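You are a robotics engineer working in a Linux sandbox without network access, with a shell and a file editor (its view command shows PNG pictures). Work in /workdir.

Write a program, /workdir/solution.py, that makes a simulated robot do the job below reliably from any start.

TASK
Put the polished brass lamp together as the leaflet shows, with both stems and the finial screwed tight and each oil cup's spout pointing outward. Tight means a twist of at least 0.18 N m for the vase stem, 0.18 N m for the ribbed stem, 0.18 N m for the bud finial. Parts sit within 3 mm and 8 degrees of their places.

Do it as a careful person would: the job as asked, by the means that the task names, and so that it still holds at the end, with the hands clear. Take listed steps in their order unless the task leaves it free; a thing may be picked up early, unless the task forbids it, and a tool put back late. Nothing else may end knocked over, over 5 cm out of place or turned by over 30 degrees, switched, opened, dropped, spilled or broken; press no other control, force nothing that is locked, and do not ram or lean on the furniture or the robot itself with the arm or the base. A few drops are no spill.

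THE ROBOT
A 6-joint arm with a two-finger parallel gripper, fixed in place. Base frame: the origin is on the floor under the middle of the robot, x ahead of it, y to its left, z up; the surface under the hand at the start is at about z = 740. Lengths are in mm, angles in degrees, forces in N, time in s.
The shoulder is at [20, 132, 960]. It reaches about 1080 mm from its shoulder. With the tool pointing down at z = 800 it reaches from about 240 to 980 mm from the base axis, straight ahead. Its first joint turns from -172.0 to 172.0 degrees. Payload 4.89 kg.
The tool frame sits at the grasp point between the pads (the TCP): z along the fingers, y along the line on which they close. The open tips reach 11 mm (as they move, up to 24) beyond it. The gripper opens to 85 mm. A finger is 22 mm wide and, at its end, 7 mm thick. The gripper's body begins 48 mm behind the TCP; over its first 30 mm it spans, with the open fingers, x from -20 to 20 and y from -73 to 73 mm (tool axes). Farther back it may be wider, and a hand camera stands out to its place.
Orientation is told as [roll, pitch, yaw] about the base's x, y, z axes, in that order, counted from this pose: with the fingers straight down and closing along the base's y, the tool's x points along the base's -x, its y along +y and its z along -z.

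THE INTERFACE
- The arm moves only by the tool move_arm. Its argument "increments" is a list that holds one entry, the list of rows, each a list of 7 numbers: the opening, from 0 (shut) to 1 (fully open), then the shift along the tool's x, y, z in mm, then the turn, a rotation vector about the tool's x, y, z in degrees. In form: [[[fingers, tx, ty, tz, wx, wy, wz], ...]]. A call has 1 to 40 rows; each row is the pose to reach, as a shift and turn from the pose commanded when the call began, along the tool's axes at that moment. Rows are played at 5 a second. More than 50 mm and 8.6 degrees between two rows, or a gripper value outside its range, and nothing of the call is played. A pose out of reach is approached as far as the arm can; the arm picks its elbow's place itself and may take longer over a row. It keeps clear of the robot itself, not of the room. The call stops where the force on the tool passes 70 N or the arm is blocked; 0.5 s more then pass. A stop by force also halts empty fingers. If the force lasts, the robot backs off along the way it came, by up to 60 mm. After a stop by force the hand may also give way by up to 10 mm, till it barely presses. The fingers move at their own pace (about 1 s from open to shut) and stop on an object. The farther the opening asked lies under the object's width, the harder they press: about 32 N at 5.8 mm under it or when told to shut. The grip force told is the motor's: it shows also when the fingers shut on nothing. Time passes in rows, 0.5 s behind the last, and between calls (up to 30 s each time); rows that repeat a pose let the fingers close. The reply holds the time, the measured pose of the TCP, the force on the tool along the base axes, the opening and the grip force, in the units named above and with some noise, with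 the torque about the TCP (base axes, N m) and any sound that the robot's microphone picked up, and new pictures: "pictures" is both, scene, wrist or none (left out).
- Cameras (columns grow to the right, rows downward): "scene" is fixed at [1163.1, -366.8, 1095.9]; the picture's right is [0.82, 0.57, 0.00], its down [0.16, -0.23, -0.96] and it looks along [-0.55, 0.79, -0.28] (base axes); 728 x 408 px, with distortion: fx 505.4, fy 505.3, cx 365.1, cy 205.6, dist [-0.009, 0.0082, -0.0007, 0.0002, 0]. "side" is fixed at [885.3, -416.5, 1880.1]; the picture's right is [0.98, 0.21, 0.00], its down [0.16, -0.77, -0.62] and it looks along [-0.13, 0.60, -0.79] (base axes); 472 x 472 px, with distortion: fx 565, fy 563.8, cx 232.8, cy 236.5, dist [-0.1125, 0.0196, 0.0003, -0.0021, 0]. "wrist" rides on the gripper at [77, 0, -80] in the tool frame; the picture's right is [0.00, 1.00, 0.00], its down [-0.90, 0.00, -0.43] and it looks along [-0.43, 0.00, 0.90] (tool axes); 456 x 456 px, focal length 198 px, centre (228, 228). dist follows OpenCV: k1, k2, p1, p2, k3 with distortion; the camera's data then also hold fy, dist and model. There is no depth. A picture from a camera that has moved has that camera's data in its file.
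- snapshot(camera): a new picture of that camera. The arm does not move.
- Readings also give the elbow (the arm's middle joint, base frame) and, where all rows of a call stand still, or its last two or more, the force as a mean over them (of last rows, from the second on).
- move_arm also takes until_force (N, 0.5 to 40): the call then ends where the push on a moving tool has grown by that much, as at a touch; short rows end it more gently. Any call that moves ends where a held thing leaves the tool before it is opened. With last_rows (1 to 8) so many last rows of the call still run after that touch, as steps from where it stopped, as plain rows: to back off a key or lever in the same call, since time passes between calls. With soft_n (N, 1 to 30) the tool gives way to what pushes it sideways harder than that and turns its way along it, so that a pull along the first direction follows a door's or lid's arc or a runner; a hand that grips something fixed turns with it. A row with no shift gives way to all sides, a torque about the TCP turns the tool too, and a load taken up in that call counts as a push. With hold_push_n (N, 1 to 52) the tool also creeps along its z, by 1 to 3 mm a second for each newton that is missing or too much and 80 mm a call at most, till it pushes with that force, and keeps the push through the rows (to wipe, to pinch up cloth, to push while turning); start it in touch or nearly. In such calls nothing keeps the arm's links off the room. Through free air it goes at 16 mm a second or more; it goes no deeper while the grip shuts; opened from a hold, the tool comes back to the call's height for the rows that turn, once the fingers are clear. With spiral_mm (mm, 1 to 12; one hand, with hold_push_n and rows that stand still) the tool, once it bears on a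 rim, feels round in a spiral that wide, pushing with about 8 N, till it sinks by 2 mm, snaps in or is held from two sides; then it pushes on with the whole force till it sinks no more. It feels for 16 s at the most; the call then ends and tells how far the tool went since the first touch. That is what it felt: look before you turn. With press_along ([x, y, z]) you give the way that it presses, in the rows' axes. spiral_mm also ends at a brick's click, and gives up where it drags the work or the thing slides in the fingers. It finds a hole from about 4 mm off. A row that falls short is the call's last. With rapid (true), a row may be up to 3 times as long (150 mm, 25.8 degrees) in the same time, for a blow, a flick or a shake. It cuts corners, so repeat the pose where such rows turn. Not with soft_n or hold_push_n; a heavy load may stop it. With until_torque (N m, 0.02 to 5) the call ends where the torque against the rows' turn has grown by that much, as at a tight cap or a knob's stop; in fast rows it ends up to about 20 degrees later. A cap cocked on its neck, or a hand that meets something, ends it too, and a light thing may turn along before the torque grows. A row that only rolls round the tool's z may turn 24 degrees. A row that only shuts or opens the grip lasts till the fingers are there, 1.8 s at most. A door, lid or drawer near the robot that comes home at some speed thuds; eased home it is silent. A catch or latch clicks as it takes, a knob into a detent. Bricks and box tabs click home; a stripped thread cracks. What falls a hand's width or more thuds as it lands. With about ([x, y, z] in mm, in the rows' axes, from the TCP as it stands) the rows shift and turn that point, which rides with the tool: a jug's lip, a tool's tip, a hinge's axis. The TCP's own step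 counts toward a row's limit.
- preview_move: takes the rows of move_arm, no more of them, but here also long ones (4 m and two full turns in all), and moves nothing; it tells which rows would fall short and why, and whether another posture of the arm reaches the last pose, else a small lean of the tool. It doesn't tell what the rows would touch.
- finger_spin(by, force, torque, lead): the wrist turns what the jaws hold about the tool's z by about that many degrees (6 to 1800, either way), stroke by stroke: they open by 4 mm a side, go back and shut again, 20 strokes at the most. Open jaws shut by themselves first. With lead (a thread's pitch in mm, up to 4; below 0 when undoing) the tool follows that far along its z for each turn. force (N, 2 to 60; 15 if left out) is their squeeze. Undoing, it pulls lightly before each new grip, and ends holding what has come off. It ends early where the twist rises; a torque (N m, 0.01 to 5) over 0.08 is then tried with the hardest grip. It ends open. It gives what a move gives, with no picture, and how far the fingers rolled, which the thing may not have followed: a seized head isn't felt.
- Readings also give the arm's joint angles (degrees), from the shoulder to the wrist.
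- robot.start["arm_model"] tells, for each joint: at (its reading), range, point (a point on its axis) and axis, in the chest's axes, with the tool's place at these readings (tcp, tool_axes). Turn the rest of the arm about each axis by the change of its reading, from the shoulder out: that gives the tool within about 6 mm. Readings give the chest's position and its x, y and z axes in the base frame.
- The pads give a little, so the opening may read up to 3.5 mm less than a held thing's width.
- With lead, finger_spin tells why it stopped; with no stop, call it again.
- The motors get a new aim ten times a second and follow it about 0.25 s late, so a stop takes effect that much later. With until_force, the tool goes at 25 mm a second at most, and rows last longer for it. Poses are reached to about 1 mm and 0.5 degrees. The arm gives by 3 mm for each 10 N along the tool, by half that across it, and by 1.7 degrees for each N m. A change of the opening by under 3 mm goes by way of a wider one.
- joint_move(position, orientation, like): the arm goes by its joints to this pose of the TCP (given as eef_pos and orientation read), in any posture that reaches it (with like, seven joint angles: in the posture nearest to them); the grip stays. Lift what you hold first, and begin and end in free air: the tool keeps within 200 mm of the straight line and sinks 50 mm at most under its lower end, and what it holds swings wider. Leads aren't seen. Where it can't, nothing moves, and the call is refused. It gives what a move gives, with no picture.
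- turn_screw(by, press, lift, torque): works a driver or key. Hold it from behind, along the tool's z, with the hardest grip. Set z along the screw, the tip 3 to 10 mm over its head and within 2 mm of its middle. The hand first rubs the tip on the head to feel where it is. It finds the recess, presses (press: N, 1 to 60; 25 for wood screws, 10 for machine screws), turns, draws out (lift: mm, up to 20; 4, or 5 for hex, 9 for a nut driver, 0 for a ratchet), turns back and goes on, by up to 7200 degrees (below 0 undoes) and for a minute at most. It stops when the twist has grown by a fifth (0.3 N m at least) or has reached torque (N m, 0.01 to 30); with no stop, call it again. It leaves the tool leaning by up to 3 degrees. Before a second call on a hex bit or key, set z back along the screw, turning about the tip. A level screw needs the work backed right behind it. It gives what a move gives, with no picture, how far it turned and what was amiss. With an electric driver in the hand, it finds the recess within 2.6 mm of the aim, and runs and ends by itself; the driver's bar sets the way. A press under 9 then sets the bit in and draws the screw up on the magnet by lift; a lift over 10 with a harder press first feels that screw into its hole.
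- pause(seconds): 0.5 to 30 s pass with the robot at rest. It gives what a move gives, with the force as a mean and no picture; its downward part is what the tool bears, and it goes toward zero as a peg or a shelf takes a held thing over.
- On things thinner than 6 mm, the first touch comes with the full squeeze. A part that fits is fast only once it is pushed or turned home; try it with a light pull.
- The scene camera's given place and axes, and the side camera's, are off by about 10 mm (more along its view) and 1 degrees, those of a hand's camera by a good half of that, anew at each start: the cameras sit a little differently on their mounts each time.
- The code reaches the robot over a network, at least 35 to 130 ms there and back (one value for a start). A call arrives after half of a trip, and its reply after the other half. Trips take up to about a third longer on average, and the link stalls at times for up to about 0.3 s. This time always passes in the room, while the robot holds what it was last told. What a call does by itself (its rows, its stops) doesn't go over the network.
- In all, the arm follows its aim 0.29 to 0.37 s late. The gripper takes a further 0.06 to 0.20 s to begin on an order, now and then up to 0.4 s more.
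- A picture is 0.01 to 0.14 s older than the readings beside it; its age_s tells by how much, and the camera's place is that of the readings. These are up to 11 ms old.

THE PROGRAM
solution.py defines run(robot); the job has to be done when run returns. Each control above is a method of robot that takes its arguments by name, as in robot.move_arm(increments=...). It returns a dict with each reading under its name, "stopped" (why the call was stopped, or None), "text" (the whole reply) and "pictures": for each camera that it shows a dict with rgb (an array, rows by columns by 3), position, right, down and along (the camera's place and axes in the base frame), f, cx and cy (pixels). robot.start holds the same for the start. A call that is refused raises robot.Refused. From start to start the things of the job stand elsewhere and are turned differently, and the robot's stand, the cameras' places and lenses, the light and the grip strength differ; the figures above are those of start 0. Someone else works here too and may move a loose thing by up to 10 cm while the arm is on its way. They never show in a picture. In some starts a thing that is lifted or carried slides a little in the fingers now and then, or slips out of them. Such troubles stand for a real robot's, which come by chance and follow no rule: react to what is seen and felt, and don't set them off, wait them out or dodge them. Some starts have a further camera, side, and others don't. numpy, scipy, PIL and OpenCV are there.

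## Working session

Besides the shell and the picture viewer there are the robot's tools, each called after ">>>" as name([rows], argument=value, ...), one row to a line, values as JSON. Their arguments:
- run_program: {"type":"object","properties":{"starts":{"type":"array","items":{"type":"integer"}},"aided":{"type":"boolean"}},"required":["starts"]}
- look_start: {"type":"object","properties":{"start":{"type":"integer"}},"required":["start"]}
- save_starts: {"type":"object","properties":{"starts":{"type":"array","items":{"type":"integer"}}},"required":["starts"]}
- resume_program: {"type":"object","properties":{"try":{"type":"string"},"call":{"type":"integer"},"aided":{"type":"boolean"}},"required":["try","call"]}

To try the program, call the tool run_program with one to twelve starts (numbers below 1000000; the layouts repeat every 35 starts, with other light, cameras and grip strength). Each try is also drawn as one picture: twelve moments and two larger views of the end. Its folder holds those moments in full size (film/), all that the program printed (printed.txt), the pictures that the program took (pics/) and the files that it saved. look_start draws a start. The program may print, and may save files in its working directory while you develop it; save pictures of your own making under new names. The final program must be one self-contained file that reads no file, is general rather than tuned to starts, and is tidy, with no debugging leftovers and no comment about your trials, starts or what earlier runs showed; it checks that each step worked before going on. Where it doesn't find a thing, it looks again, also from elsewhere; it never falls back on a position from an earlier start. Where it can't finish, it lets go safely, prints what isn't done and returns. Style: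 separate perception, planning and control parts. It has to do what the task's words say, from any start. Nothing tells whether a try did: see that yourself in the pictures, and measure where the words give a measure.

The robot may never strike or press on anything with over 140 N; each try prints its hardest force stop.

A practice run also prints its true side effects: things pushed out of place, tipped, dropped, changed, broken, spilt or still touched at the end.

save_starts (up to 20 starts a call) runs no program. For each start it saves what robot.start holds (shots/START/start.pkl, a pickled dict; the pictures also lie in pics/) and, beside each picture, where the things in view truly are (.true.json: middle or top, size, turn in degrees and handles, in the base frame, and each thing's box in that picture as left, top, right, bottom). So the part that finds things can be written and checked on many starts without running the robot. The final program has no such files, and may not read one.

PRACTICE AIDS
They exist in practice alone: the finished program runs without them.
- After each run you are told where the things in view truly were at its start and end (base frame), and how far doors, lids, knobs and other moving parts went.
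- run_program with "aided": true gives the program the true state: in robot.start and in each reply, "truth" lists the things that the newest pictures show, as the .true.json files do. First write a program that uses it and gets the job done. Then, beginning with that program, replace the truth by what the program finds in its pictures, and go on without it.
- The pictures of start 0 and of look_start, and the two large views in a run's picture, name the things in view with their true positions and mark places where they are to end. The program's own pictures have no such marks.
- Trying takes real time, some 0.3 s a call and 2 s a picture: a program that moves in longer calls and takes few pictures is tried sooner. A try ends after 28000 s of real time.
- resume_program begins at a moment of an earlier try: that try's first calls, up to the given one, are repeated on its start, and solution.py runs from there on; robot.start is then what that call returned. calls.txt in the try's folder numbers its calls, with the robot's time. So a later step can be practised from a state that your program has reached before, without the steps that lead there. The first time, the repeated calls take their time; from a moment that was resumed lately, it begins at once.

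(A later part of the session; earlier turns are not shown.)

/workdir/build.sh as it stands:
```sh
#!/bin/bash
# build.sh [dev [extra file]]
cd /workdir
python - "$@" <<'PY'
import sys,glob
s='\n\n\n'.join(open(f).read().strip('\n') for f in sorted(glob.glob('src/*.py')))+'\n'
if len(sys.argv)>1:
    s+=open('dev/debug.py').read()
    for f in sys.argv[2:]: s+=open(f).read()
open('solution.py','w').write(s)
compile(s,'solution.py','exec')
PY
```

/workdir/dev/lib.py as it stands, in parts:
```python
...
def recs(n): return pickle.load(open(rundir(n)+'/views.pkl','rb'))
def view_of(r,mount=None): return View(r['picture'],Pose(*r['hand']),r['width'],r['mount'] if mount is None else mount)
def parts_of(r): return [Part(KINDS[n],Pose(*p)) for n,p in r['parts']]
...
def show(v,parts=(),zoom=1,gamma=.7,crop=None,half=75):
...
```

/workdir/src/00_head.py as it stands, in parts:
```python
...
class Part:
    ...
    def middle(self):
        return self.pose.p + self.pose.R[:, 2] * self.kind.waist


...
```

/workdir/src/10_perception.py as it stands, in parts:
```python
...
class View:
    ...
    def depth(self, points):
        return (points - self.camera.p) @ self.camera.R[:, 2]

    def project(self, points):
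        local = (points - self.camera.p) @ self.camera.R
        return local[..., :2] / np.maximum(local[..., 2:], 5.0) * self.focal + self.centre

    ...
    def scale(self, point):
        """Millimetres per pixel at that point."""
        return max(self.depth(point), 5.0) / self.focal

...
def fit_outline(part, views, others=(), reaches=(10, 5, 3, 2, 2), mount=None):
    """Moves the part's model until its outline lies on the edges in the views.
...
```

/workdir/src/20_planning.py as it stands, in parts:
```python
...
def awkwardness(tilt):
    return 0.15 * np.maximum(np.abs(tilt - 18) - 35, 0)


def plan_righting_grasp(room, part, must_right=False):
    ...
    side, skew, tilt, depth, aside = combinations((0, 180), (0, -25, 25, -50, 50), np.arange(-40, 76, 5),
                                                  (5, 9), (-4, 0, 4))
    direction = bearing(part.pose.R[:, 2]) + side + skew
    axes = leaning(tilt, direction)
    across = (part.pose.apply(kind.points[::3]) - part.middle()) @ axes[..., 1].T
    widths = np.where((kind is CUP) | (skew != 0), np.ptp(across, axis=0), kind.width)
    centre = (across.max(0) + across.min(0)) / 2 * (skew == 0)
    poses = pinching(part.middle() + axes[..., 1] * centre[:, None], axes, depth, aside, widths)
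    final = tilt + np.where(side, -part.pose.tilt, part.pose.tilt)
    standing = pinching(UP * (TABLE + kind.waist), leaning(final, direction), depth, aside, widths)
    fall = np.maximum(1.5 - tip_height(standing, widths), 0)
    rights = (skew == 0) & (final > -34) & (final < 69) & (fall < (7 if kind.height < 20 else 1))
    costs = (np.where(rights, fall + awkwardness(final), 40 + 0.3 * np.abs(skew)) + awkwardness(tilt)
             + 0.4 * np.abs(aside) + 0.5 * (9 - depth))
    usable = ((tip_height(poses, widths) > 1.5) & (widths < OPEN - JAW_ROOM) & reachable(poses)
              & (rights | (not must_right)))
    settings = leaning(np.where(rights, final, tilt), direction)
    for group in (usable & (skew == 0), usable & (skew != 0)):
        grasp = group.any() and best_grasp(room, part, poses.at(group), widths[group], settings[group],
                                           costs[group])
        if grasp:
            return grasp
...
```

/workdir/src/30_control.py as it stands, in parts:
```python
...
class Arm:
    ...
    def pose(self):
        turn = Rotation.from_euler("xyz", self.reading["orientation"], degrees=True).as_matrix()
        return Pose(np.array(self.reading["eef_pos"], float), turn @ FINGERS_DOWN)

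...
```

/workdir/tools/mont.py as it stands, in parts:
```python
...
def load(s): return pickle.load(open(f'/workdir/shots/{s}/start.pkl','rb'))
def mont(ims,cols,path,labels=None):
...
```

```bash
cd /workdir && cat dev/debug.py dev/x_trace.py dev/x_tip.py dev/lib.py; cat tmp/t5.py; ls runs
```

```text
# ---------------- dev only ----------------
import pickle as _pk, time as _time, traceback as _tb
np.set_printoptions(precision=2, suppress=True, linewidth=200)
_KINDS = {k.name: k for k in ORDER}
_VIEWS = []
_S = dict(job=None, truth=None)
def _truth_part(t):
    k = _KINDS[t['name']]; c = np.array(t['centre'], float)
    yaw = t['yaw'] + {'oil cup': -90, 'five-armed ring': -90, 'lipped bowl': 54}.get(k.name, 0)
    if k is CUP: c = c - 4.5 * heading(np.array(float(yaw)))
    if k is RING: c = c - 6.3 * heading(np.array(float(yaw)))
    c[2] = t['foot_top_z'][0]
    return c, yaw, t['tilt']
def _match(part):
    T = [t for t in (_S['truth'] or []) if t['name'] == part.kind.name]
    return min(T, key=lambda t: np.linalg.norm(np.array(t['centre']) - part.middle())) if T else None
def _err(part):
    t = _match(part)
    if not t: return ''
    if t['tilt'] > 15 or part.tipped:
        c = part.pose.apply(np.array([[4.5 * (part.kind is CUP), 0, part.kind.height / 2]]))[0]
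        return f"err {c - t['centre']} tilt {part.pose.tilt:.0f} true {t['tilt']}"
    c, yaw, tilt = _truth_part(t)
    return f"err {part.pose.p - c}" + (f" yaw {wrap(part.pose.yaw - yaw, part.kind.period):.1f}" if part.kind.period else '') + (f" tilt {tilt}" if tilt else '')
def _big(part):
    t = _match(part)
    if not t: return False
    if t['tilt'] > 15 or part.tipped: return abs(part.pose.tilt - t['tilt']) > 5
    c, yaw, tilt = _truth_part(t)
    return np.linalg.norm(c - part.pose.p) > 2.5 or abs(tilt - part.pose.tilt) > 2.5
def _held(job): return Part(job.load.kind, job.arm.pose.then(job.load.pose))
def _now(): return _S['job'].arm.reading['t']
_SKIP = ('t:', 'eef', 'orient', 'contact', 'wrist_t', 'width', 'gripper_f', 'joint', 'elbow', 'chest', 'truth')
def _extra(r): return ' | '.join(l.split(';')[0] for l in r['text'].split('\n') if not l.startswith(_SKIP + ('mean', 'joints allow')))[:300]
def _patch(cls, name, before=None, after=None):
    f = getattr(cls, name) if cls else globals()[name]
    def g(*a, **k):
        if before: before(*a, **k)
        r = f(*a, **k)
        if after: after(r, *a, **k)
        return r
    if cls: setattr(cls, name, g)
    else: globals()[name] = g
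def _after_call(r, arm, control, **k):
    rd = arm.reading; job = _S['job']
    if rd.get('truth'): _S['truth'] = rd['truth']
    ex = _extra(rd)
    if control != 'move_arm' or rd['stopped'] or 'heard' in ex or 'reach' in ex or 'spiral_mm' in k:
        print(f"      [{rd['t']}] {control} {rd['eef_pos']} w {rd['width']} F {rd['contact_force']} {ex}")
    if job and job.load and _S.get('trace') and (arm.width < 5 or _big(_held(job))):
        print(f"      [{rd['t']}] held w {rd['width']} z {_held(job).pose.p[2]-TABLE:.1f} {_err(_held(job))}")
_call = Arm.call
def _logged_call(arm, control, **k):
    try: _call(arm, control, **k)
    finally: _after_call(None, arm, control, **k)
Arm.call = _logged_call
_move = Arm.move
def _logged_move(arm, *w, **k):
    try: _move(arm, *w, **k)
    except Setback as s:
        if 'short' in str(s): print('SHORT', arm.pose.p, [x.p for x in w], arm.reading['text'][:900])
        raise
Arm.move = _logged_move
def _picture(self):
    r = self.robot.snapshot(camera='wrist')
    if r.get('truth'): _S['truth'] = r['truth']
    if hasattr(_S['job'], 'load'): _VIEWS.append(dict(t=_now(), picture=r['pictures']['wrist'], hand=tuple(self.pose), width=self.width, truth=r.get('truth'),
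                       stage=[f.name for f in _tb.extract_stack()[-9:-1] if f.name != 'g'], mount=_S['job'].mount,
                       parts=[(p.kind.name, tuple(p.pose)) for p in _S['job'].others()],
                       load=_S['job'].load and (_S['job'].load.kind.name, tuple(_S['job'].load.pose))))
    return r['pictures']['wrist']
Arm.picture = _picture
_patch(Job, '__init__', before=lambda job, robot: _S.update(job=job))
def _show_survey(r, job):
    print(f"[{_now()}] survey done, {len(_VIEWS)} pictures, leaflet {job.table.leaflet.pose.p} {job.table.leaflet.pose.yaw:.0f}")
    for p in job.loose:
        if id(p) not in _S.setdefault('seen', {}): _S['seen'][id(p)] = p; print('    ', p.kind.name, p.pose.p, _err(p))
_patch(Job, 'survey', after=_show_survey)
_patch(None, 'fit_mount', after=lambda r, *a: print('mount', r.mount, r.support, r.pose.p))
_patch(None, 'fit_outline', after=lambda r, *a, **k: _S.update(fit=r))
def _fit(): f = _S['fit']; return f"support {f.support:.2f}/{f.count}"
_patch(Job, 'locate', after=lambda r, job, part: print(f"[{_now()}] located {part.kind.name} {part.pose.p} {_fit()} {_err(part)}"))
def _lean(R): return np.degrees(np.arcsin(R[2, 0]))
_patch(Job, 'squeeze', after=lambda r, job, part, grasp: print(f"[{_now()}]   grip w {job.arm.width}/{grasp.width:.0f} F {job.arm.reading['gripper_force']} tilt {_lean(grasp.pose.R):.0f}>{_lean(grasp.setting):.0f} gap {grasp.gap:.1f} roll {roll_of(grasp.pose):.0f} hover {_fit()} {_S['fit'].pose.p-part.pose.p}"))
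_patch(Job, 'insert', after=lambda r, job: print(f"[{_now()}]   inserted {_held(job).pose.p - r[0].p} {_err(_held(job))}"))
_patch(Job, 'set_down', after=lambda r, job: print(f"[{_now()}]   set down {job.loose[-1].pose.p} {_err(job.loose[-1])}"))
_patch(Job, 'measure_ring', after=lambda r, job: print(f"[{_now()}]   ring {_fit()} {_S['fit'].pose.p-job.lamp[0].pose.p} {_err(job.lamp[4])}"))
_patch(Job, 'follow_lamp', after=lambda r, job, v: print(f"[{_now()}]   lamp {r} {_fit()} fit {_S['fit'].pose.p-job.lamp[0].pose.p} {wrap(_S['fit'].pose.yaw-job.lamp[0].pose.yaw):.1f} {_err(job.lamp[0])}"))
_patch(Job, 'aim_spout', after=lambda r, job, cup: print(f"[{_now()}]   cup {_fit()} {_err(Part(CUP, _S['fit'].pose))} off {wrap(_S['fit'].pose.yaw - cup.pose.yaw):.1f}"))
_run = run
def run(robot):
    t0 = _time.process_time()
    try:
        _dev_setup()
        _run(robot)
    except _Stop:
        pass
    except Exception:
        print(_tb.format_exc())
    print('cpu', round(_time.process_time() - t0), 'sim', _now(), 'setbacks', _S['job'].setbacks)
    _pk.dump(_VIEWS, open('views.pkl', 'wb'))
class _Stop(Exception): pass
def _stop(*a, **k): raise _Stop()
def _dev_setup(): pass
def _dev_setup():
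    global MOST_SETBACKS
    MOST_SETBACKS = 7
    _S['trace'] = True
def _settle(job, limit=12):
    step = job.recover
    for n in range(limit):
        try:
            step()
            if not job.surveyed: step = job.survey; continue
            T = [p for p in job.loose if p.tipped]
            if not T: return print('=== settled'); 
            step = lambda: job.bring_in(T[0])
        except Setback as s:
            print('Looking again:', s); job.setbacks += 1; step = job.recover
    print('=== NOT settled')
def _experiment(robot):
    job = Job(robot); arm = job.arm; _S['trace'] = True
    job.survey(); job.next_step()
    for kind, tilt, h in _PLAN:
        job.setbacks = 1
        try:
            part = min((p for p in job.loose if p.kind is kind and plan_upright_grasp(job.room(p), p, arm.pose)), key=lambda p: flat_distance(p.pose.p, SHOULDER), default=None)
            if part is None: print('no', kind.name); continue
            print('=====', kind.name, tilt, h)
            job.locate(part); g = plan_upright_grasp(job.room(part), part, arm.pose); job.pick(part, g)
            p = arm.pose.raised(h + 20); R = leaning(np.array(float(tilt)), p.yaw)
            if not reachable(Pose(p.p, R)): R = leaning(np.array(-min(float(tilt), 45.)), p.yaw)
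            job.travel(p); arm.move(Pose(p.p, R)); job.load = None; arm.grip(70.); arm.play(np.zeros((8, 6)))
        except Setback as s: print('setback', s)
        print('   lies', [(t['centre'], t['tilt']) for t in arm.reading['truth'] if t['name'] == kind.name and (t['tilt'] > 3 or kind is not CUP)])
        _settle(job)
        for p in job.loose:
            if p.kind is kind: print('   now', _err(p))
_PLAN = [(CUP, 50, 5), (VASE, 50, 5), (FINIAL, 50, 5), (RIBBED, 50, 5), (CUP, 80, 60), (SMALL_BEAD, 85, 25), (LARGE_BEAD, 85, 25), (FINIAL, 80, 50)]
def _dev_setup():
    global _run
    _run = _experiment
import sys,pickle,glob,os
os.chdir('/workdir')
exec(''.join(open(f).read()+'\n' for f in sorted(glob.glob('src/*.py'))))
sys.path.insert(0,'tools'); from mont import *
np.set_printoptions(precision=2,suppress=True,linewidth=200)
KINDS={k.name:k for k in ORDER}
def rundir(n): return glob.glob(f'runs/{int(n):03d}_*')[0]
def recs(n): return pickle.load(open(rundir(n)+'/views.pkl','rb'))
def view_of(r,mount=None): return View(r['picture'],Pose(*r['hand']),r['width'],r['mount'] if mount is None else mount)
def parts_of(r): return [Part(KINDS[n],Pose(*p)) for n,p in r['parts']]
def truth_parts(r):
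    out=[]
    for t in r['truth'] or []:
        if t['name'] not in KINDS: continue
        k=KINDS[t['name']]; c=np.array(t['centre'],float)
        yaw=t['yaw']+{'oil cup':-90,'five-armed ring':-90,'lipped bowl':54}.get(k.name,0)
        if k is CUP: c=c-4.5*heading(np.array(float(yaw)))
        if k is RING: c=c-6.3*heading(np.array(float(yaw)))
        out.append(Part(k,Pose.upright(c,yaw,t['foot_top_z'][0]-TABLE)))
    return out
def show(v,parts=(),zoom=1,gamma=.7,crop=None,half=75):
    im=(255*(v.image/255)**gamma).astype(np.uint8)
    if zoom!=1: im=cv2.resize(im,None,fx=zoom,fy=zoom,interpolation=cv2.INTER_CUBIC)
    for p in parts:
        if v.depth(p.pose.p)<20: continue
        P,N=v.outline(p.pieces())
        for u in np.round((v.project(P)+.5)*zoom-.5).astype(int)[::2 if zoom<2 else 1]:
            if (u>=0).all() and (u<456*zoom).all(): im[u[1],u[0]]=(0,255,255)
    if crop is not None:
        c=np.clip(v.project(crop),half,456-half); a=((c-half)*zoom).astype(int); im=im[a[1]:a[1]+2*half*zoom,a[0]:a[0]+2*half*zoom]
    return im
exec(open('/workdir/dev/lib.py').read())
import time
R=pickle.load(open(f'runs/018_start3/views.pkl','rb'))
T=TableMap()
for r in R:
    if 'sweep' in r['stage'] and r['t']<120: T.add(view_of(r,R[-1]['mount']))
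T.finish()
parts=parts_of([r for r in R if r['t']>92][0]); lamp=[p for p in parts if p.kind is FOOT]; loose=[p for p in parts if p.kind is not FOOT]
room=Room([],T.leaflet)
lean=lambda R: round(float(np.degrees(np.arcsin(R[2,0]))))
for kind in (CUP,VASE,RIBBED,FINIAL,SMALL_BEAD,LARGE_BEAD):
  for tilt in kind.rests:
    for span in (650,950):
        line=[]; t0=time.time()
        for d in range(0,360,60):
            part=Part.resting(kind,SHOULDER+heading(-5.)*span,rotation(UP*(20+d))@rotation([0,tilt,0])@rotation(UP*80))
            g=plan_any_grasp(room,part)
            if g is None: line.append('-'); continue
            load=Part(kind,g.pose.inverse().then(part.pose))
            try:
                pose=plan_parking(T,load,g,g.pose,loose,lamp); r=f"{flat_distance(pose.p,g.pose.p):.0f}mm,t{pose.then(load.pose).tilt:.0f}"
                r+=f",{len(Route(Room(parts,T.leaflet),g.pose.raised(12),pose.raised(20),g.width,load).waypoints())}"
            except Setback as e: r=str(e)[:12]
            line.append(f"{lean(g.pose.R)}>{lean(g.setting)}({r})")
        print(kind.name,tilt,span,' '.join(line),round(time.time()-t0,1))
002_start1
004_start0
005_start0
006_start0
007_start0
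008_start0
009_start0
010_start0
011_start0
012_start0
013_start0
014_start0
015_start1
015_start2
015_start4
016_start4
017_start4
018_start3
```

```bash
cd /workdir && python - <<'EOF'
import re
p='src/20_planning.py'; s=open(p).read()
s=s.replace("""    final = tilt + np.where(side, -part.pose.tilt, part.pose.tilt)
    standing""","""    swung = tilt + np.where(side, -part.pose.tilt, part.pose.tilt)
    final = np.clip(swung, -33, 68)
    standing""")
s=s.replace("""    rights = (skew == 0) & (final > -34) & (final < 69) & (fall < (7 if kind.height < 20 else 1))
    costs = (np.where(rights, fall + awkwardness(final), 40 + 0.3 * np.abs(skew)) + awkwardness(tilt)
             + 0.4 * np.abs(aside) + 0.5 * (9 - depth))""","""    rights = (skew == 0) & (np.abs(final - swung) < 13) & (fall < (7 if kind.height < 20 else 1))
    costs = (np.where(rights, fall + awkwardness(final) + np.abs(final - swung), 40 + 0.3 * np.abs(skew))
             + awkwardness(tilt) + 0.4 * np.abs(aside) + 0.5 * (9 - depth))""")
open(p,'w').write(s)
EOF
timeout 550 python tmp/t5.py
```

```text
oil cup 61 650 -15>46(23mm,t0,1) -15>46(33mm,t0,1) -15>46(37mm,t0,1) -15>46(55mm,t0,1) -15>46(21mm,t0,1) -15>46(14mm,t0,1) 1.4
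oil cup 61 950 10>68(117mm,t3,1) 30>30(108mm,t61,2) -15>46(109mm,t0,1) -15>46(100mm,t0,2) 30>30(111mm,t61,2) 10>68(101mm,t3,1) 1.1
oil cup 180 650 -15>66(68mm,t99,2) -15>66(61mm,t99,2) -15>66(60mm,t99,2) -15>66(38mm,t99,2) -15>66(49mm,t99,2) -15>66(56mm,t99,2) 1.6
oil cup 180 950 -15>66(130mm,t99,2) -15>66(112mm,t99,2) -15>66(107mm,t99,2) -15>66(107mm,t99,2) -15>66(130mm,t99,2) -15>66(130mm,t99,2) 1.3
vase stem 93 650 -30>63(91mm,t0,2) -30>63(109mm,t0,1) -30>63(117mm,t0,2) -30>63(106mm,t0,2) -30>63(100mm,t0,2) -30>63(80mm,t0,1) 1.5
vase stem 93 950 15>15(107mm,t93,1) 30>30(108mm,t93,1) -30>63(110mm,t0,3) -30>63(101mm,t0,3) 30>30(107mm,t93,1) 20>20(107mm,t93,1) 1.1
ribbed stem 90 650 -35>55(88mm,t0,2) -35>55(109mm,t0,2) -35>55(116mm,t0,2) -35>55(109mm,t0,2) -35>55(100mm,t0,2) -35>55(83mm,t0,2) 1.2
ribbed stem 90 950 15>15(108mm,t90,1) 30>30(115mm,t90,1) -35>55(106mm,t0,2) -35>55(105mm,t0,2) 30>30(111mm,t90,1) 20>20(111mm,t90,1) 1.0
bud finial 72 650 -20>52(24mm,t0,2) -20>52(38mm,t0,2) -20>52(42mm,t0,2) -20>52(36mm,t0,2) -20>52(21mm,t0,2) -20>52(9mm,t0,2) 1.2
bud finial 72 950 15>15(108mm,t72,1) 20>20(108mm,t72,1) -20>52(108mm,t0,2) -20>52(108mm,t0,2) 20>20(107mm,t72,1) 15>15(107mm,t72,1) 1.1
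bud finial 110 650 -40>68(34mm,t2,2) -40>68(49mm,t2,2) -40>68(55mm,t2,2) -40>68(46mm,t2,2) -40>68(36mm,t2,2) -40>68(24mm,t2,1) 1.2
bud finial 110 950 15>15(106mm,t110,1) 25>25(108mm,t110,1) -40>68(115mm,t2,2) -40>68(103mm,t2,2) 25>25(107mm,t110,1) 15>15(104mm,t110,1) 1.0
small bead 90 650 -25>65(44mm,t0,2) 75>-15(43mm,t0,1) 60>-30(37mm,t0,2) 60>-30(43mm,t0,2) 75>-15(5mm,t0,2) 60>-30(27mm,t0,2) 1.1
small bead 90 950 15>15(107mm,t90,1) 30>30(108mm,t90,1) 60>-30(95mm,t0,1) 60>-30(91mm,t0,2) 30>30(107mm,t90,1) 20>20(107mm,t90,1) 1.0
large bead 90 650 -25>65(28mm,t0,2) 75>-15(41mm,t0,1) 60>-30(47mm,t0,2) 60>-30(40mm,t0,2) 75>-15(21mm,t0,2) 60>-30(4mm,t0,2) 1.1
large bead 90 950 15>15(107mm,t90,1) 30>30(108mm,t90,1) 60>-30(99mm,t0,1) 60>-30(91mm,t0,2) 30>30(107mm,t90,1) 20>20(107mm,t90,1) 1.0
```

```bash
cd /workdir && ./build.sh dev dev/x_tip.py
```

```text
(no output)
```

>>> run_program(starts=[3], aided=true)

```text
start 3: the program ran to its end; ended at 842 s after 414 calls; force stops 0; side effects: none; picture: runs/019_start3/film.png
truly, at the start (base frame, mm): lamp foot middle [643.0, 512.0, 779.0], turned -143.0 degrees; drip plate middle [419.0, 540.0, 751.0], turned -46.0 degrees; large bead middle [333.0, 641.0, 747.0], turned 55.0 degrees; five-armed ring middle [549.0, 686.0, 751.0], turned -60.0 degrees; oil cup middle [460.0, 377.0, 754.0], turned -35.0 degrees; oil cup middle [591.0, 149.0, 754.0], turned 71.0 degrees; oil cup middle [809.0, 225.0, 754.0], turned -28.0 degrees; oil cup middle [610.0, 315.0, 754.0], turned 115.0 degrees; oil cup middle [724.0, 29.0, 754.0], turned 2.0 degrees; lipped bowl middle [901.0, 363.0, 752.0], turned 150.0 degrees; small bead middle [763.0, 167.0, 746.0], turned -170.0 degrees; vase stem middle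 [236.0, 663.0, 781.0], turned -13.0 degrees; ribbed stem middle [371.0, 802.0, 785.0], turned -130.0 degrees; bud finial middle [930.0, 141.0, 761.0], turned -29.0 degrees
truly, at the end (base frame, mm): lamp foot middle [643.0, 512.0, 779.0], turned -143.0 degrees; drip plate middle [419.0, 540.0, 751.0], turned -46.0 degrees; large bead middle [325.0, 844.0, 747.0], turned -3.0 degrees; five-armed ring middle [549.0, 686.0, 751.0], turned -60.0 degrees; oil cup middle [460.0, 377.0, 754.0], turned -35.0 degrees; oil cup middle [578.0, 146.0, 754.0], turned 32.0 degrees; oil cup middle [809.0, 225.0, 754.0], turned -28.0 degrees; oil cup middle [610.0, 315.0, 754.0], turned 115.0 degrees; oil cup middle [722.0, 22.0, 754.0], turned 7.0 degrees; lipped bowl middle [894.0, 414.0, 752.0], turned 147.0 degrees; small bead middle [830.0, 168.0, 746.0], turned 2.0 degrees; vase stem middle [217.0, 726.0, 781.0], turned 151.0 degrees; ribbed stem middle [374.0, 776.0, 785.0], turned 84.0 degrees; bud finial middle [713.0, 67.0, 752.0], turned 54.0 degrees
 on the tool changed by as much as was asked
[568.2]   set down [374.31 775.09 740.  ] err [ 1.31 -0.91  0.  ]
=== settled
   now err [ 1.31 -0.91  0.  ]
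===== oil cup 80 60
[574.7] located oil cup [575.71 149.42 740.  ] support 1.00/158 err [ 0.1 -0.4  0. ] yaw 0.6
setback the oil cup is not under the hand
   lies []
[613.9]   lamp True support 0.98/363 fit [ 0.52 -0.08  0.  ] 0.0 err [0.73 0.67 0.  ]
[613.9] survey done, 98 pictures, leaflet [806.82 622.39 740.  ] 43
     ribbed stem [374.31 775.09 740.  ] err [ 1.31 -0.91  0.  ]
=== settled
   now err [0.04 1.41 0.  ] yaw 2.0
   now err [1.44 1.34 0.  ] yaw 1.2
   now err [0.29 1.01 0.  ] yaw -3.2
   now err [0.17 0.72 0.  ] yaw 1.2
   now err [ 0.1 -0.4  0. ] yaw 0.6
===== small bead 85 25
[618.3] located small bead [763.46 167.9  740.  ] support 0.78/348 err [0.46 0.9  0.  ]
[634.6]   grip w 30.6/31 F 36.7 tilt 0>0 gap 18.6 roll -7 hover support 0.89/209 [2.14 0.45 0.  ]
   lies [([830.0, 168.0, 746.0], 180)]
[675.0]   lamp True support 0.98/351 fit [0.12 0.2  0.  ] 0.0 err [0.73 0.67 0.  ]
[679.4] survey done, 109 pictures, leaflet [806.82 622.39 740.  ] 43
     small bead [831.27 168.69 740.  ] err [1.27 0.69 0.  ] tilt 0 true 180
=== settled
   now err [1.27 0.69 0.  ] tilt 0 true 180
===== large bead 85 25
[699.3] located large bead [333.62 640.48 740.  ] support 0.80/706 err [ 0.62 -0.52  0.  ]
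[715.7]   grip w 42.7/43 F 35.7 tilt 0>0 gap 19.1 roll 6 hover support 0.71/278 [1.25 1.49 0.  ]
   lies [([325.0, 844.0, 747.0], 180)]
[750.3]   lamp True support 0.91/306 fit [-0.29  0.24  0.  ] 0.0 err [0.73 0.67 0.  ]
[759.3] survey done, 124 pictures, leaflet [806.82 622.39 740.  ] 43
     large bead [326.14 845.58 740.  ] err [1.14 1.58 0.5 ] tilt 0 true 180
     vase stem [216.64 726.99 740.  ] err [-0.36  0.99  0.  ]
=== settled
   now err [1.14 1.58 0.5 ] tilt 0 true 180
===== bud finial 80 50
[777.9] located bud finial [901.04 126.66 740.  ] support 0.61/433 err [1.04 1.66 0.  ]
[795.4]   grip w 27.9/28 F 36.2 tilt 0>0 gap 33.4 roll -1 hover support 0.80/172 [-0.28 -0.62  0.  ]
   lies [([713.0, 67.0, 752.0], 119)]
[835.7]   lamp True support 0.97/316 fit [-0.13  0.15  0.  ] 0.0 err [0.73 0.67 0.  ]
[842.0] survey done, 140 pictures, leaflet [806.82 622.39 740.  ] 43
     oil cup [722.23  27.82 740.  ] err [0.78 1.36 0.  ] yaw 173.4
     bud finial [718.46  66.19 740.  ] err [ 5.46 -0.81 10.  ] tilt 0 true 119
=== settled
   now err [ 5.46 -0.81 10.  ] tilt 0 true 119
cpu 85 sim 842.0 setbacks 1
```

```bash
cd /workdir && cut -c1-210 runs/019_start3/printed.txt | grep -v "move_arm" | sed -n 17,90p
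```

```text
[91.4] located lamp foot [643.73 512.67 740.  ] support 1.00/560 err [0.73 0.67 0.  ]
===== oil cup 50 5
[94.5] located oil cup [587.31 151.75 740.  ] support 0.96/165 err [0.56 1.28 0.  ] yaw 0.7
[104.8]   grip w 43.6/44 F 37.0 tilt 0>0 gap 43.5 roll -160 hover support 0.89/171 [-0.34  0.07  0.  ]
   lies [([537.0, 183.0, 754.0], 180)]
[145.6]   lamp True support 1.00/362 fit [ 0.65 -0.14  0.  ] 0.0 err [0.73 0.67 0.  ]
[150.2] survey done, 32 pictures, leaflet [806.82 622.39 740.  ] 43
     oil cup [541.28 181.68 769.09] err [1.24 1.34 0.95] tilt 178 true 180
[158.4] located oil cup [542.58 180.19 768.7 ] support 0.82/458 err [1.86 0.46 0.85] tilt 178 true 180
[169.0]   grip w 21.7/22 F 36.7 tilt -15>66 gap 46.1 roll 52 hover support 0.92/173 [-1.77  0.37  1.39]
[183.0]   set down [568.43 158.04 765.66] err [-4.27  7.76  8.35] tilt 97 true 61
[204.3] located oil cup [569.04 152.18 748.65] support 0.69/358 err [ 2.04  0.69 -0.44] tilt 60 true 61
[218.5]   grip w 43.5/44 F 36.6 tilt -15>45 gap 39.6 roll 69 hover support 1.00/148 [-0.16  0.94 -0.32]
[231.0]   set down [574.61 150.07 740.  ] err [-1.    0.26  0.  ] yaw -0.0
=== settled
   now err [0.04 1.41 0.  ] yaw 2.0
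   now err [1.44 1.34 0.  ] yaw 1.2
   now err [0.29 1.01 0.  ] yaw -3.2
   now err [0.17 0.72 0.  ] yaw 1.2
   now err [-1.    0.26  0.  ] yaw -0.0
===== vase stem 50 5
[237.6] located vase stem [237.31 663.21 740.  ] support 0.96/133 err [1.31 0.21 0.  ]
[249.0]   grip w 34.6/36 F 36.8 tilt 0>0 gap 40.1 roll 4 hover support 0.77/198 [-0.42  0.82  0.  ]
   lies [([249.0, 748.0, 757.0], 93)]
[286.1]   lamp True support 1.00/363 fit [0.46 0.05 0.  ] 0.0 err [0.73 0.67 0.  ]
[296.0] survey done, 51 pictures, leaflet [806.82 622.39 740.  ] 43
     oil cup [574.61 150.07 740.  ] err [-1.    0.26  0.  ] yaw -0.0
     vase stem [219.4  721.15 759.86] err [ 0.54  0.76 -0.35] tilt 94 true 93
[303.5] located vase stem [219.68 721.92 757.66] support 0.65/444 err [0.93 1.56 1.79] tilt 88 true 93
[318.9]   grip w 35.7/36 F 36.0 tilt -25>63 gap 22.2 roll -161 hover support 0.66/325 [-1.62 -1.29  0.81]
      [325.1] held w 35.7 z 19.8 err [-2.13 -0.58  2.76] tilt 5
      [329.3] held w 35.7 z 20.9 err [-2.25  0.34  2.88] tilt 5
[333.2]   set down [224.72 727.14 740.  ] err [7.72 1.14 0.  ]
=== settled
   now err [7.72 1.14 0.  ]
===== bud finial 50 5
[360.1] located bud finial [930.24 141.3  740.  ] support 0.60/426 err [0.24 0.3  0.  ]
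[375.5]   grip w 29.0/28 F 36.8 tilt 0>0 gap 33.4 roll 0 hover support 0.74/175 [0.64 0.22 0.  ]
   lies [([919.0, 169.0, 753.0], 97)]
[416.0]   lamp True support 0.99/322 fit [-0.39  0.12  0.  ] 0.0 err [0.73 0.67 0.  ]
[426.3] survey done, 70 pictures, leaflet [806.82 622.39 740.  ] 43
     vase stem [216.84 726.98 740.  ] err [-0.16  0.98  0.  ]
     bud finial [938.61 160.57 750.37] err [0.26 0.68 2.5 ] tilt 77 true 97
[435.1] located bud finial [937.89 158.1  755.86] support 0.71/340 err [0.79 1.46 0.91] tilt 95 true 97
[446.9]   grip w 28.7/28 F 37.1 tilt -25>68 gap 24.7 roll 38 hover support 0.75/154 [ 0.62 -1.35  0.96]
[460.5]   set down [899.75 125.95 740.  ] err [-0.25  0.95  0.  ]
=== settled
   now err [-0.25  0.95  0.  ]
===== ribbed stem 50 5
[468.6] located ribbed stem [372.58 801.91 740.  ] support 1.00/106 err [ 1.58 -0.09  0.  ]
[483.8]   grip w 28.3/29 F 36.5 tilt 0>0 gap 49.5 roll -0 hover support 0.82/181 [-0.14  1.23  0.  ]
   lies [([337.0, 736.0, 754.0], 90)]
[520.6]   lamp True support 1.00/320 fit [-0.2   0.46  0.  ] 0.0 err [0.73 0.67 0.  ]
[530.4] survey done, 85 pictures, leaflet [806.82 622.39 740.  ] 43
     bud finial [899.75 125.95 740.  ] err [-0.25  0.95  0.  ]
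     lipped bowl [894.22 414.86 740.  ] err [0.22 0.86 0.  ] yaw 0.6
     ribbed stem [364.47 772.28 754.52] err [0.34 0.58 4.33] tilt 85 true 90
[539.9] located ribbed stem [365.06 771.99 754.97] support 0.65/733 err [0.44 0.46 1.26] tilt 90 true 90
[553.2]   grip w 28.2/29 F 36.7 tilt -30>60 gap 29.2 roll 8 hover support 0.69/270 [ 0.02  0.1  -0.09]
[568.2]   set down [374.31 775.09 740.  ] err [ 1.31 -0.91  0.  ]
=== settled
   now err [ 1.31 -0.91  0.  ]
===== oil cup 80 60
[574.7] located oil cup [575.71 149.42 740.  ] support 1.00/158 err [ 0.1 -0.4  0. ] yaw 0.6
setback the oil cup is not under the hand
   lies []
[613.9]   lamp True support 0.98/363 fit [ 0.52 -0.08  0.  ] 0.0 err [0.73 0.67 0.  ]
[613.9] survey done, 98 pictures, leaflet [806.82 622.39 740.  ] 43
     ribbed stem [374.31 775.09 740.  ] err [ 1.31 -0.91  0.  ]
=== settled
   now err [0.04 1.41 0.  ] yaw 2.0
   now err [1.44 1.34 0.  ] yaw 1.2
   now err [0.29 1.01 0.  ] yaw -3.2
   now err [0.17 0.72 0.  ] yaw 1.2
```

```bash
cd /workdir && cat > tmp/v1.py <<'EOF'
exec(open('/workdir/dev/lib.py').read())
R=recs(19)
ims=[]
for r in R:
    if 570<r['t']<590 or 350<r['t']<376 or r['t']>836:
        v=view_of(r); P=parts_of(r); print(r['t'],r['stage'][-4:])
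        near=min(P,key=lambda p:np.linalg.norm(v.project(p.middle())-[228,200])+1e4*(v.depth(p.middle())<20))
        if 'sweep' in r['stage']: continue
        ims.append(show(v,[near],zoom=3,crop=near.middle(),half=70))
        f=fit_outline(near,[v],[p for p in P if p is not near],reaches=(6,3,2)); print('   ',near.kind.name,f.support,f.count,f.pose.p-near.pose.p, v.scale(near.middle()))
mont(ims,4,'tmp/a.png')
EOF
python tmp/v1.py
```

```text
354.6 ['locate', 'look_at', 'look_from', 'look']
    bud finial 0.6334841628959276 221 [-0.3  -0.65  0.  ] 0.573442859848036
357.0 ['locate', 'look_at', 'look_from', 'look']
    bud finial 0.7336448598130841 214 [-0.47 -0.3   0.  ] 0.6269772620063826
360.1 ['locate', 'look_at', 'look_from', 'look']
    bud finial 0.44907407407407407 216 [-0.36 -0.37  0.  ] 0.5837163985543984
369.9 ['_experiment', 'pick', 'reach_round', 'look']
    bud finial 0.7371428571428571 175 [0.64 0.22 0.  ] 0.8050348765282311
574.7 ['locate', 'look_at', 'look_from', 'look']
    oil cup 1.0 158 [ 1.09 -0.66  0.  ] 0.6790806994305707
584.4 ['_experiment', 'pick', 'reach_round', 'look']
    oil cup 0.38372093023255816 172 [0.56 0.66 0.  ] 0.687956640276811
839.9 ['search', 'look_at', 'look_from', 'look']
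    oil cup 0.3391304347826087 115 [1.34 2.28 0.  ] 1.1392883674711696
842.0 ['search', 'look_at', 'look_from', 'look']
    small bead 0.971830985915493 142 [-0.08  0.84  0.  ] 1.271287915374957
```

View /workdir/tmp/a.png

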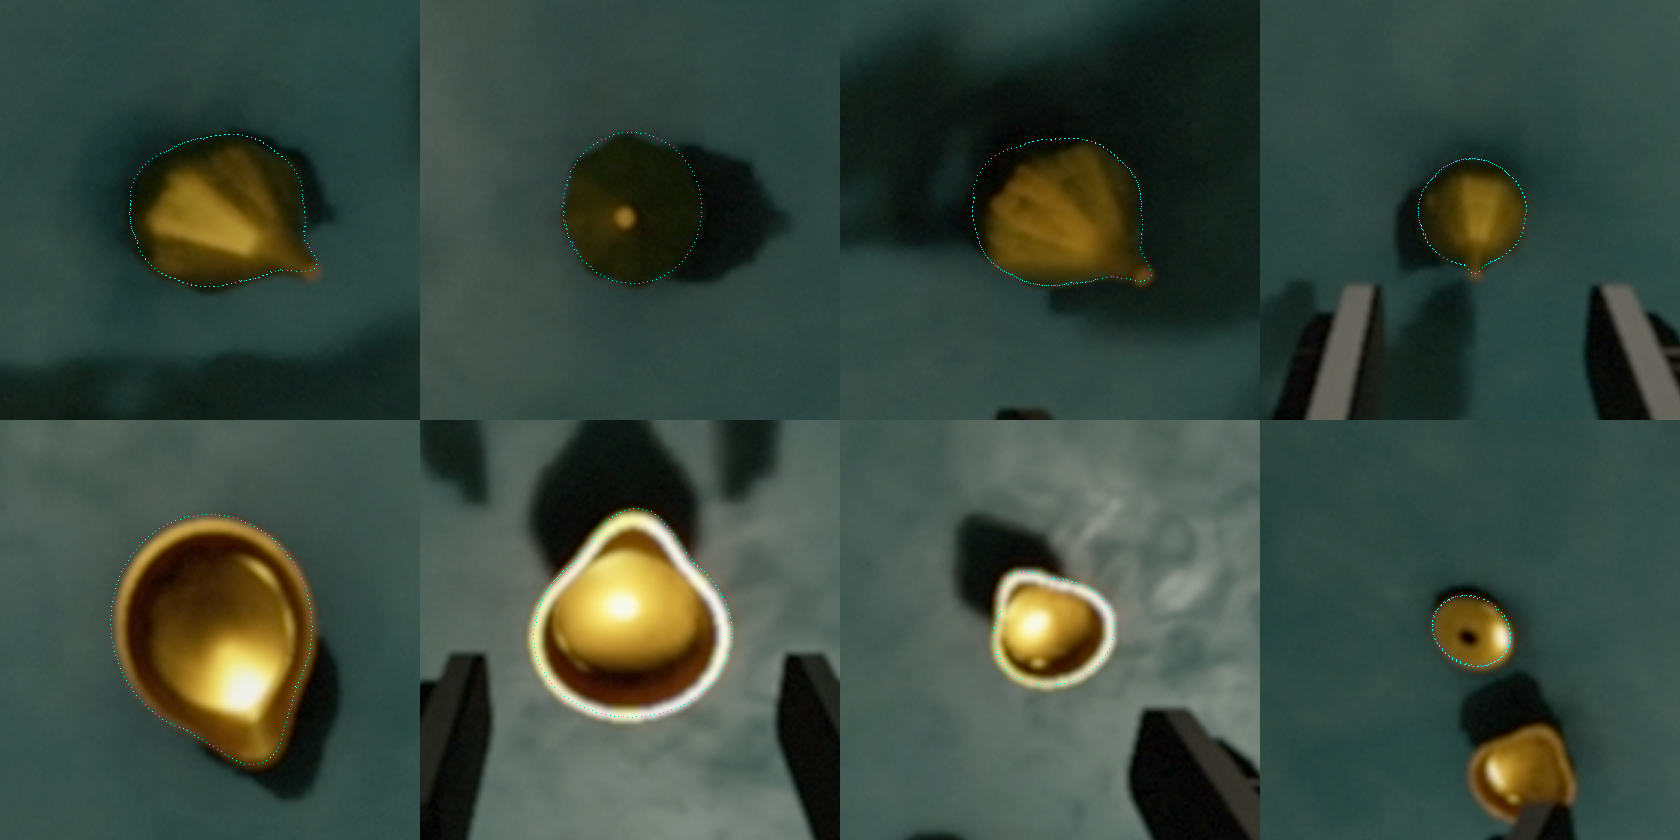

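```bash
cd /workdir && ls runs/015_start2 runs/014_start0; grep -h "finger_spin" runs/01[0-7]_*/printed.txt | cut -c1-330 | head -30; grep -il "twist\|tight" runs/015_start2/* runs/014_start0/* 2>/dev/null
```

```text
runs/014_start0:
calls.txt
film
film.png
pics
printed.txt
solution.py
views.pkl

runs/015_start2:
calls.txt
film
film.png
pics
printed.txt
solution.py
views.pkl
      [471.7] finger_spin [692.0, 512.7, 846.0] w 54.6 F [0.4, 0.5, -0.5] mean force: [-0.03, -0.15, -0.05] | fingers rolled: 1050.0 | strokes: 7
      [528.9] finger_spin [692.3, 512.5, 844.3] w 53.9 F [0.4, 0.2, -0.4] mean force: [-0.03, 0.21, 0.05] | fingers rolled: 420.0 | strokes: 6 | stopped: the twist at the wrist rose to the torque asked for
      [756.8] finger_spin [692.3, 512.6, 927.3] w 41.9 F [0.8, 0.9, -0.6] mean force: [0.01, 0.21, -0.06] | fingers rolled: 1050.0 | strokes: 7
      [802.7] finger_spin [692.1, 512.4, 926.5] w 41.9 F [0.1, 0.2, -0.3] mean force: [0.1, 0.04, 0.08] | fingers rolled: 409.0 | strokes: 5 | stopped: the twist at the wrist rose to the torque asked for
      [464.5] finger_spin [717.7, 507.9, 845.7] w 53.0 F [0.4, -0.9, 0.1] fingers rolled: 1040.0 | strokes: 7
      [522.8] finger_spin [717.5, 508.7, 844.6] w 52.8 F [0.6, 1.2, -0.4] fingers rolled: 407.0 | strokes: 6 | stopped: the twist at the wrist rose to the torque asked for
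      [689.2] finger_spin [717.0, 508.0, 928.6] w 42.8 F [-0.2, 0.1, 0.3] fingers rolled: 1050.0 | strokes: 7
      [738.3] finger_spin [717.0, 508.7, 927.1] w 42.8 F [-0.7, 0.0, 1.0] fingers rolled: 422.0 | strokes: 5 | stopped: it turns too hard, or the strokes slip, at about 0.46 N m
      [1643.1] finger_spin [717.5, 508.5, 993.7] w 43.9 F [0.6, -0.4, -0.6] fingers rolled: 1050.0 | strokes: 7
      [1706.4] finger_spin [717.4, 508.4, 990.8] w 43.9 F [0.3, 0.5, -0.7] fingers rolled: 900.0 | strokes: 6
      [1744.5] finger_spin [717.9, 508.2, 989.4] w 43.2 F [-0.2, -0.5, -0.3] fingers rolled: 232.0 | strokes: 4 | stopped: it turns too hard, or the strokes slip, at about 0.34 N m
      [437.9] finger_spin [654.2, 385.0, 845.3] w 53.6 F [0.6, -1.0, -1.0] fingers rolled: 1060.0 | strokes: 7
      [486.0] finger_spin [654.4, 385.3, 844.3] w 53.6 F [-0.1, 0.5, -0.7] fingers rolled: 383.0 | strokes: 5 | stopped: the twist at the wrist rose to the torque asked for
      [668.4] finger_spin [654.6, 385.1, 928.9] w 41.8 F [0.9, -0.1, 0.3] fingers rolled: 1050.0 | strokes: 7
      [715.6] finger_spin [654.3, 384.7, 928.7] w 41.8 F [0.0, 0.4, 0.5] fingers rolled: 408.0 | strokes: 5 | stopped: the twist at the wrist rose to the torque asked for
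runs/015_start2/printed.txt
runs/015_start2/solution.py
runs/014_start0/solution.py
```

```bash
cd /workdir && python - <<'EOF'
import pickle
R=pickle.load(open('runs/015_start2/views.pkl','rb'))
for t in R[-1]['truth']: print({k:v for k,v in t.items() if k!='boxes'})
EOF
cat dev/ex5.py | head -60
```

```text
{'name': 'lamp foot', 'centre': [717.0, 508.0, 779.0], 'size': [144.0, 144.0, 79.0], 'yaw': -106.0, 'tilt': 0, 'foot_top_z': [740.0, 819.0]}
{'name': 'drip plate', 'centre': [717.0, 509.0, 783.0], 'size': [152.0, 152.0, 22.0], 'yaw': 85.0, 'tilt': 0, 'foot_top_z': [772.0, 794.0]}
{'name': 'large bead', 'centre': [718.0, 509.0, 801.0], 'size': [44.0, 42.0, 15.0], 'yaw': -124.0, 'tilt': 0, 'foot_top_z': [794.0, 809.0]}
{'name': 'five-armed ring', 'centre': [718.0, 503.0, 870.0], 'size': [150.0, 143.0, 22.0], 'yaw': 4.0, 'tilt': 0, 'foot_top_z': [859.0, 881.0]}
{'name': 'oil cup', 'centre': [671.0, 563.0, 879.0], 'size': [44.0, 53.0, 28.0], 'yaw': -140.0, 'tilt': 0, 'foot_top_z': [865.0, 893.0]}
{'name': 'oil cup', 'centre': [754.0, 569.0, 879.0], 'size': [44.0, 53.0, 28.0], 'yaw': 148.0, 'tilt': 0, 'foot_top_z': [865.0, 893.0]}
{'name': 'oil cup', 'centre': [652.0, 483.0, 879.0], 'size': [44.0, 53.0, 28.0], 'yaw': -67.0, 'tilt': 0, 'foot_top_z': [865.0, 893.0]}
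{'name': 'oil cup', 'centre': [722.0, 439.0, 879.0], 'size': [44.0, 53.0, 28.0], 'yaw': 4.0, 'tilt': 0, 'foot_top_z': [865.0, 893.0]}
{'name': 'oil cup', 'centre': [785.0, 493.0, 879.0], 'size': [44.0, 53.0, 28.0], 'yaw': 76.0, 'tilt': 0, 'foot_top_z': [865.0, 893.0]}
{'name': 'lipped bowl', 'centre': [718.0, 508.0, 938.0], 'size': [82.0, 82.0, 24.0], 'yaw': -66.0, 'tilt': 0, 'foot_top_z': [926.0, 950.0]}
{'name': 'small bead', 'centre': [717.0, 509.0, 956.0], 'size': [32.0, 30.0, 12.0], 'yaw': -132.0, 'tilt': 0, 'foot_top_z': [950.0, 962.0]}
{'name': 'vase stem', 'centre': [717.0, 508.0, 850.0], 'size': [36.0, 36.0, 82.0], 'yaw': 103.0, 'tilt': 0, 'foot_top_z': [809.0, 891.0]}
{'name': 'ribbed stem', 'centre': [717.0, 508.0, 926.0], 'size': [28.0, 28.0, 90.0], 'yaw': -58.0, 'tilt': 0, 'foot_top_z': [881.0, 971.0]}
{'name': 'bud finial', 'centre': [717.0, 508.0, 983.0], 'size': [29.0, 29.0, 43.0], 'yaw': -165.0, 'tilt': 0, 'foot_top_z': [962.0, 1005.0]}
{'name': 'leaflet', 'centre': [904.0, 686.0, 873.0], 'size': [420.0, 193.0, 265.0], 'yaw': -44.0, 'tilt': 0, 'foot_top_z': [740.0, 1005.0]}
def ext(w): return 10.6+np.sqrt(57.15**2-(w/2-4.93)**2)-43.05
SKIP=('t:','eef','orient','contact','wrist_t','width','gripper_f','joint','elbow','chest')
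def extra(r): return ' | '.join(l for l in r['text'].split('\n') if not l.startswith(SKIP))
def brief(a,tag):
    r=a.r; print(tag,r['t'],r['eef_pos'],r['orientation'],'w',r['width'],'T',r['wrist_torque'],extra(r))
def truth(a,*names):
    r=a.robot.snapshot(camera='side')
    print('    ',[(t['name'],t['centre'],t['yaw'],t['tilt'],t['foot_top_z'][0]) for t in r['truth'] if t['name'] in names and t['centre'][0]<810 and t['centre'][1]>400])
def go(a,*k,**kw):
    a.sync(); return a.go(*k,**kw)
def settle(a,p,R,n=6,tol=.4):
    for k in range(n):
        pm,Rm=pose_of(a.r); e=np.array(p)-pm
        if np.hypot(*e[:2])<tol and abs(e[2])<1: break
        go(a,p,hold=1)
def pick(a,xy,w,tip,R):
    go(a,[*a.p[:2],max(a.p[2],860)]); go(a,[*xy,860],R,g=(w+12)/85)
    z=740+tip+ext(w)
    go(a,[*xy,z],R,hold=1,step=10); settle(a,[*xy,z],R)
    go(a,pose_of(a.r)[0],g=0,hold=2); brief(a,'grip')
    pm,Rm=pose_of(a.r)
    go(a,[*xy,860],hold=4,step=15,pictures='wrist',tag='lift'); brief(a,'lift')
    return Rm.T@(np.array([*xy,740])-pm)
def insert(a,off,xy,top,R,dx=0,push=6,via=None):
    p=np.array([*xy,740+top+3])-R@off+[dx,0,0]
    go(a,[*a.p[:2],p[2]+(via or 20)]); go(a,p+[0,0,via or 20],R); go(a,p,R,step=10,hold=1); settle(a,p,R)
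    print('over',(pose_of(a.r)[0]+R@off)-[*xy,740],a.r['t'])
    go(a,pose_of(a.r)[0],hold=14,hold_push_n=push,spiral_mm=4,pictures='wrist',tag='in'); brief(a,'ins')
    print('bottom at',(pose_of(a.r)[0]+R@off)-[*xy,740])
def release(a,w,up=50):
    go(a,pose_of(a.r)[0],g=(w+10)/85,hold=1); go(a,a.p+[0,0,up],step=15,hold=1,pictures='wrist',tag='rel')
def spin(a,n=3):
    for k in range(n):
        r=a.note(a.robot.finger_spin(by=1800,force=20,torque=.25,lead=1.25)); brief(a,'spin'); a.sync()
        if 'twist' in r['text']: break
    a.g=r['width']/85

def yaws(a):
    r=a.robot.snapshot(camera='side'); return [t['yaw'] for t in r['truth'] if t['name'] in ('lamp foot','vase stem')]
def tq(a,n=8):
    return round(float(np.mean([a.robot.move_arm(increments=[[[a.g,0,0,0,0,0,0]]])['wrist_torque'][2] for k in range(n)])),3)
def run(robot):
    a=Arm(robot); print(yaws(a),a.r['joint angles'])
    r=a.note(robot.finger_spin(by=350,force=20,lead=1.25)); brief(a,'spin'); a.sync(); a.g=r['width']/85; print(yaws(a))
    go(a,a.p,ori(60),hold=1); go(a,[693.3,514.5,843.8],ori(60),hold=1)
    go(a,pose_of(a.r)[0],g=0,hold=2); print('zero',tq(a),a.r['gripper_force'])
    for k in range(18):
        a.go(a.p,Rz(-3)@a.R,hold=1); print(a.r['orientation'][2],tq(a,5),yaws(a))
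    for k in range(8):
        a.go(a.p,Rz(3)@a.R,hold=1); print('back',a.r['orientation'][2],tq(a,5),yaws(a))
    for T in (.2,.25,.3,.3,.4,.6,1.,2.):
        r=a.note(robot.finger_spin(by=200,force=20,lead=1.25,torque=T)); brief(a,'spin %s'%T); print(yaws(a))
```

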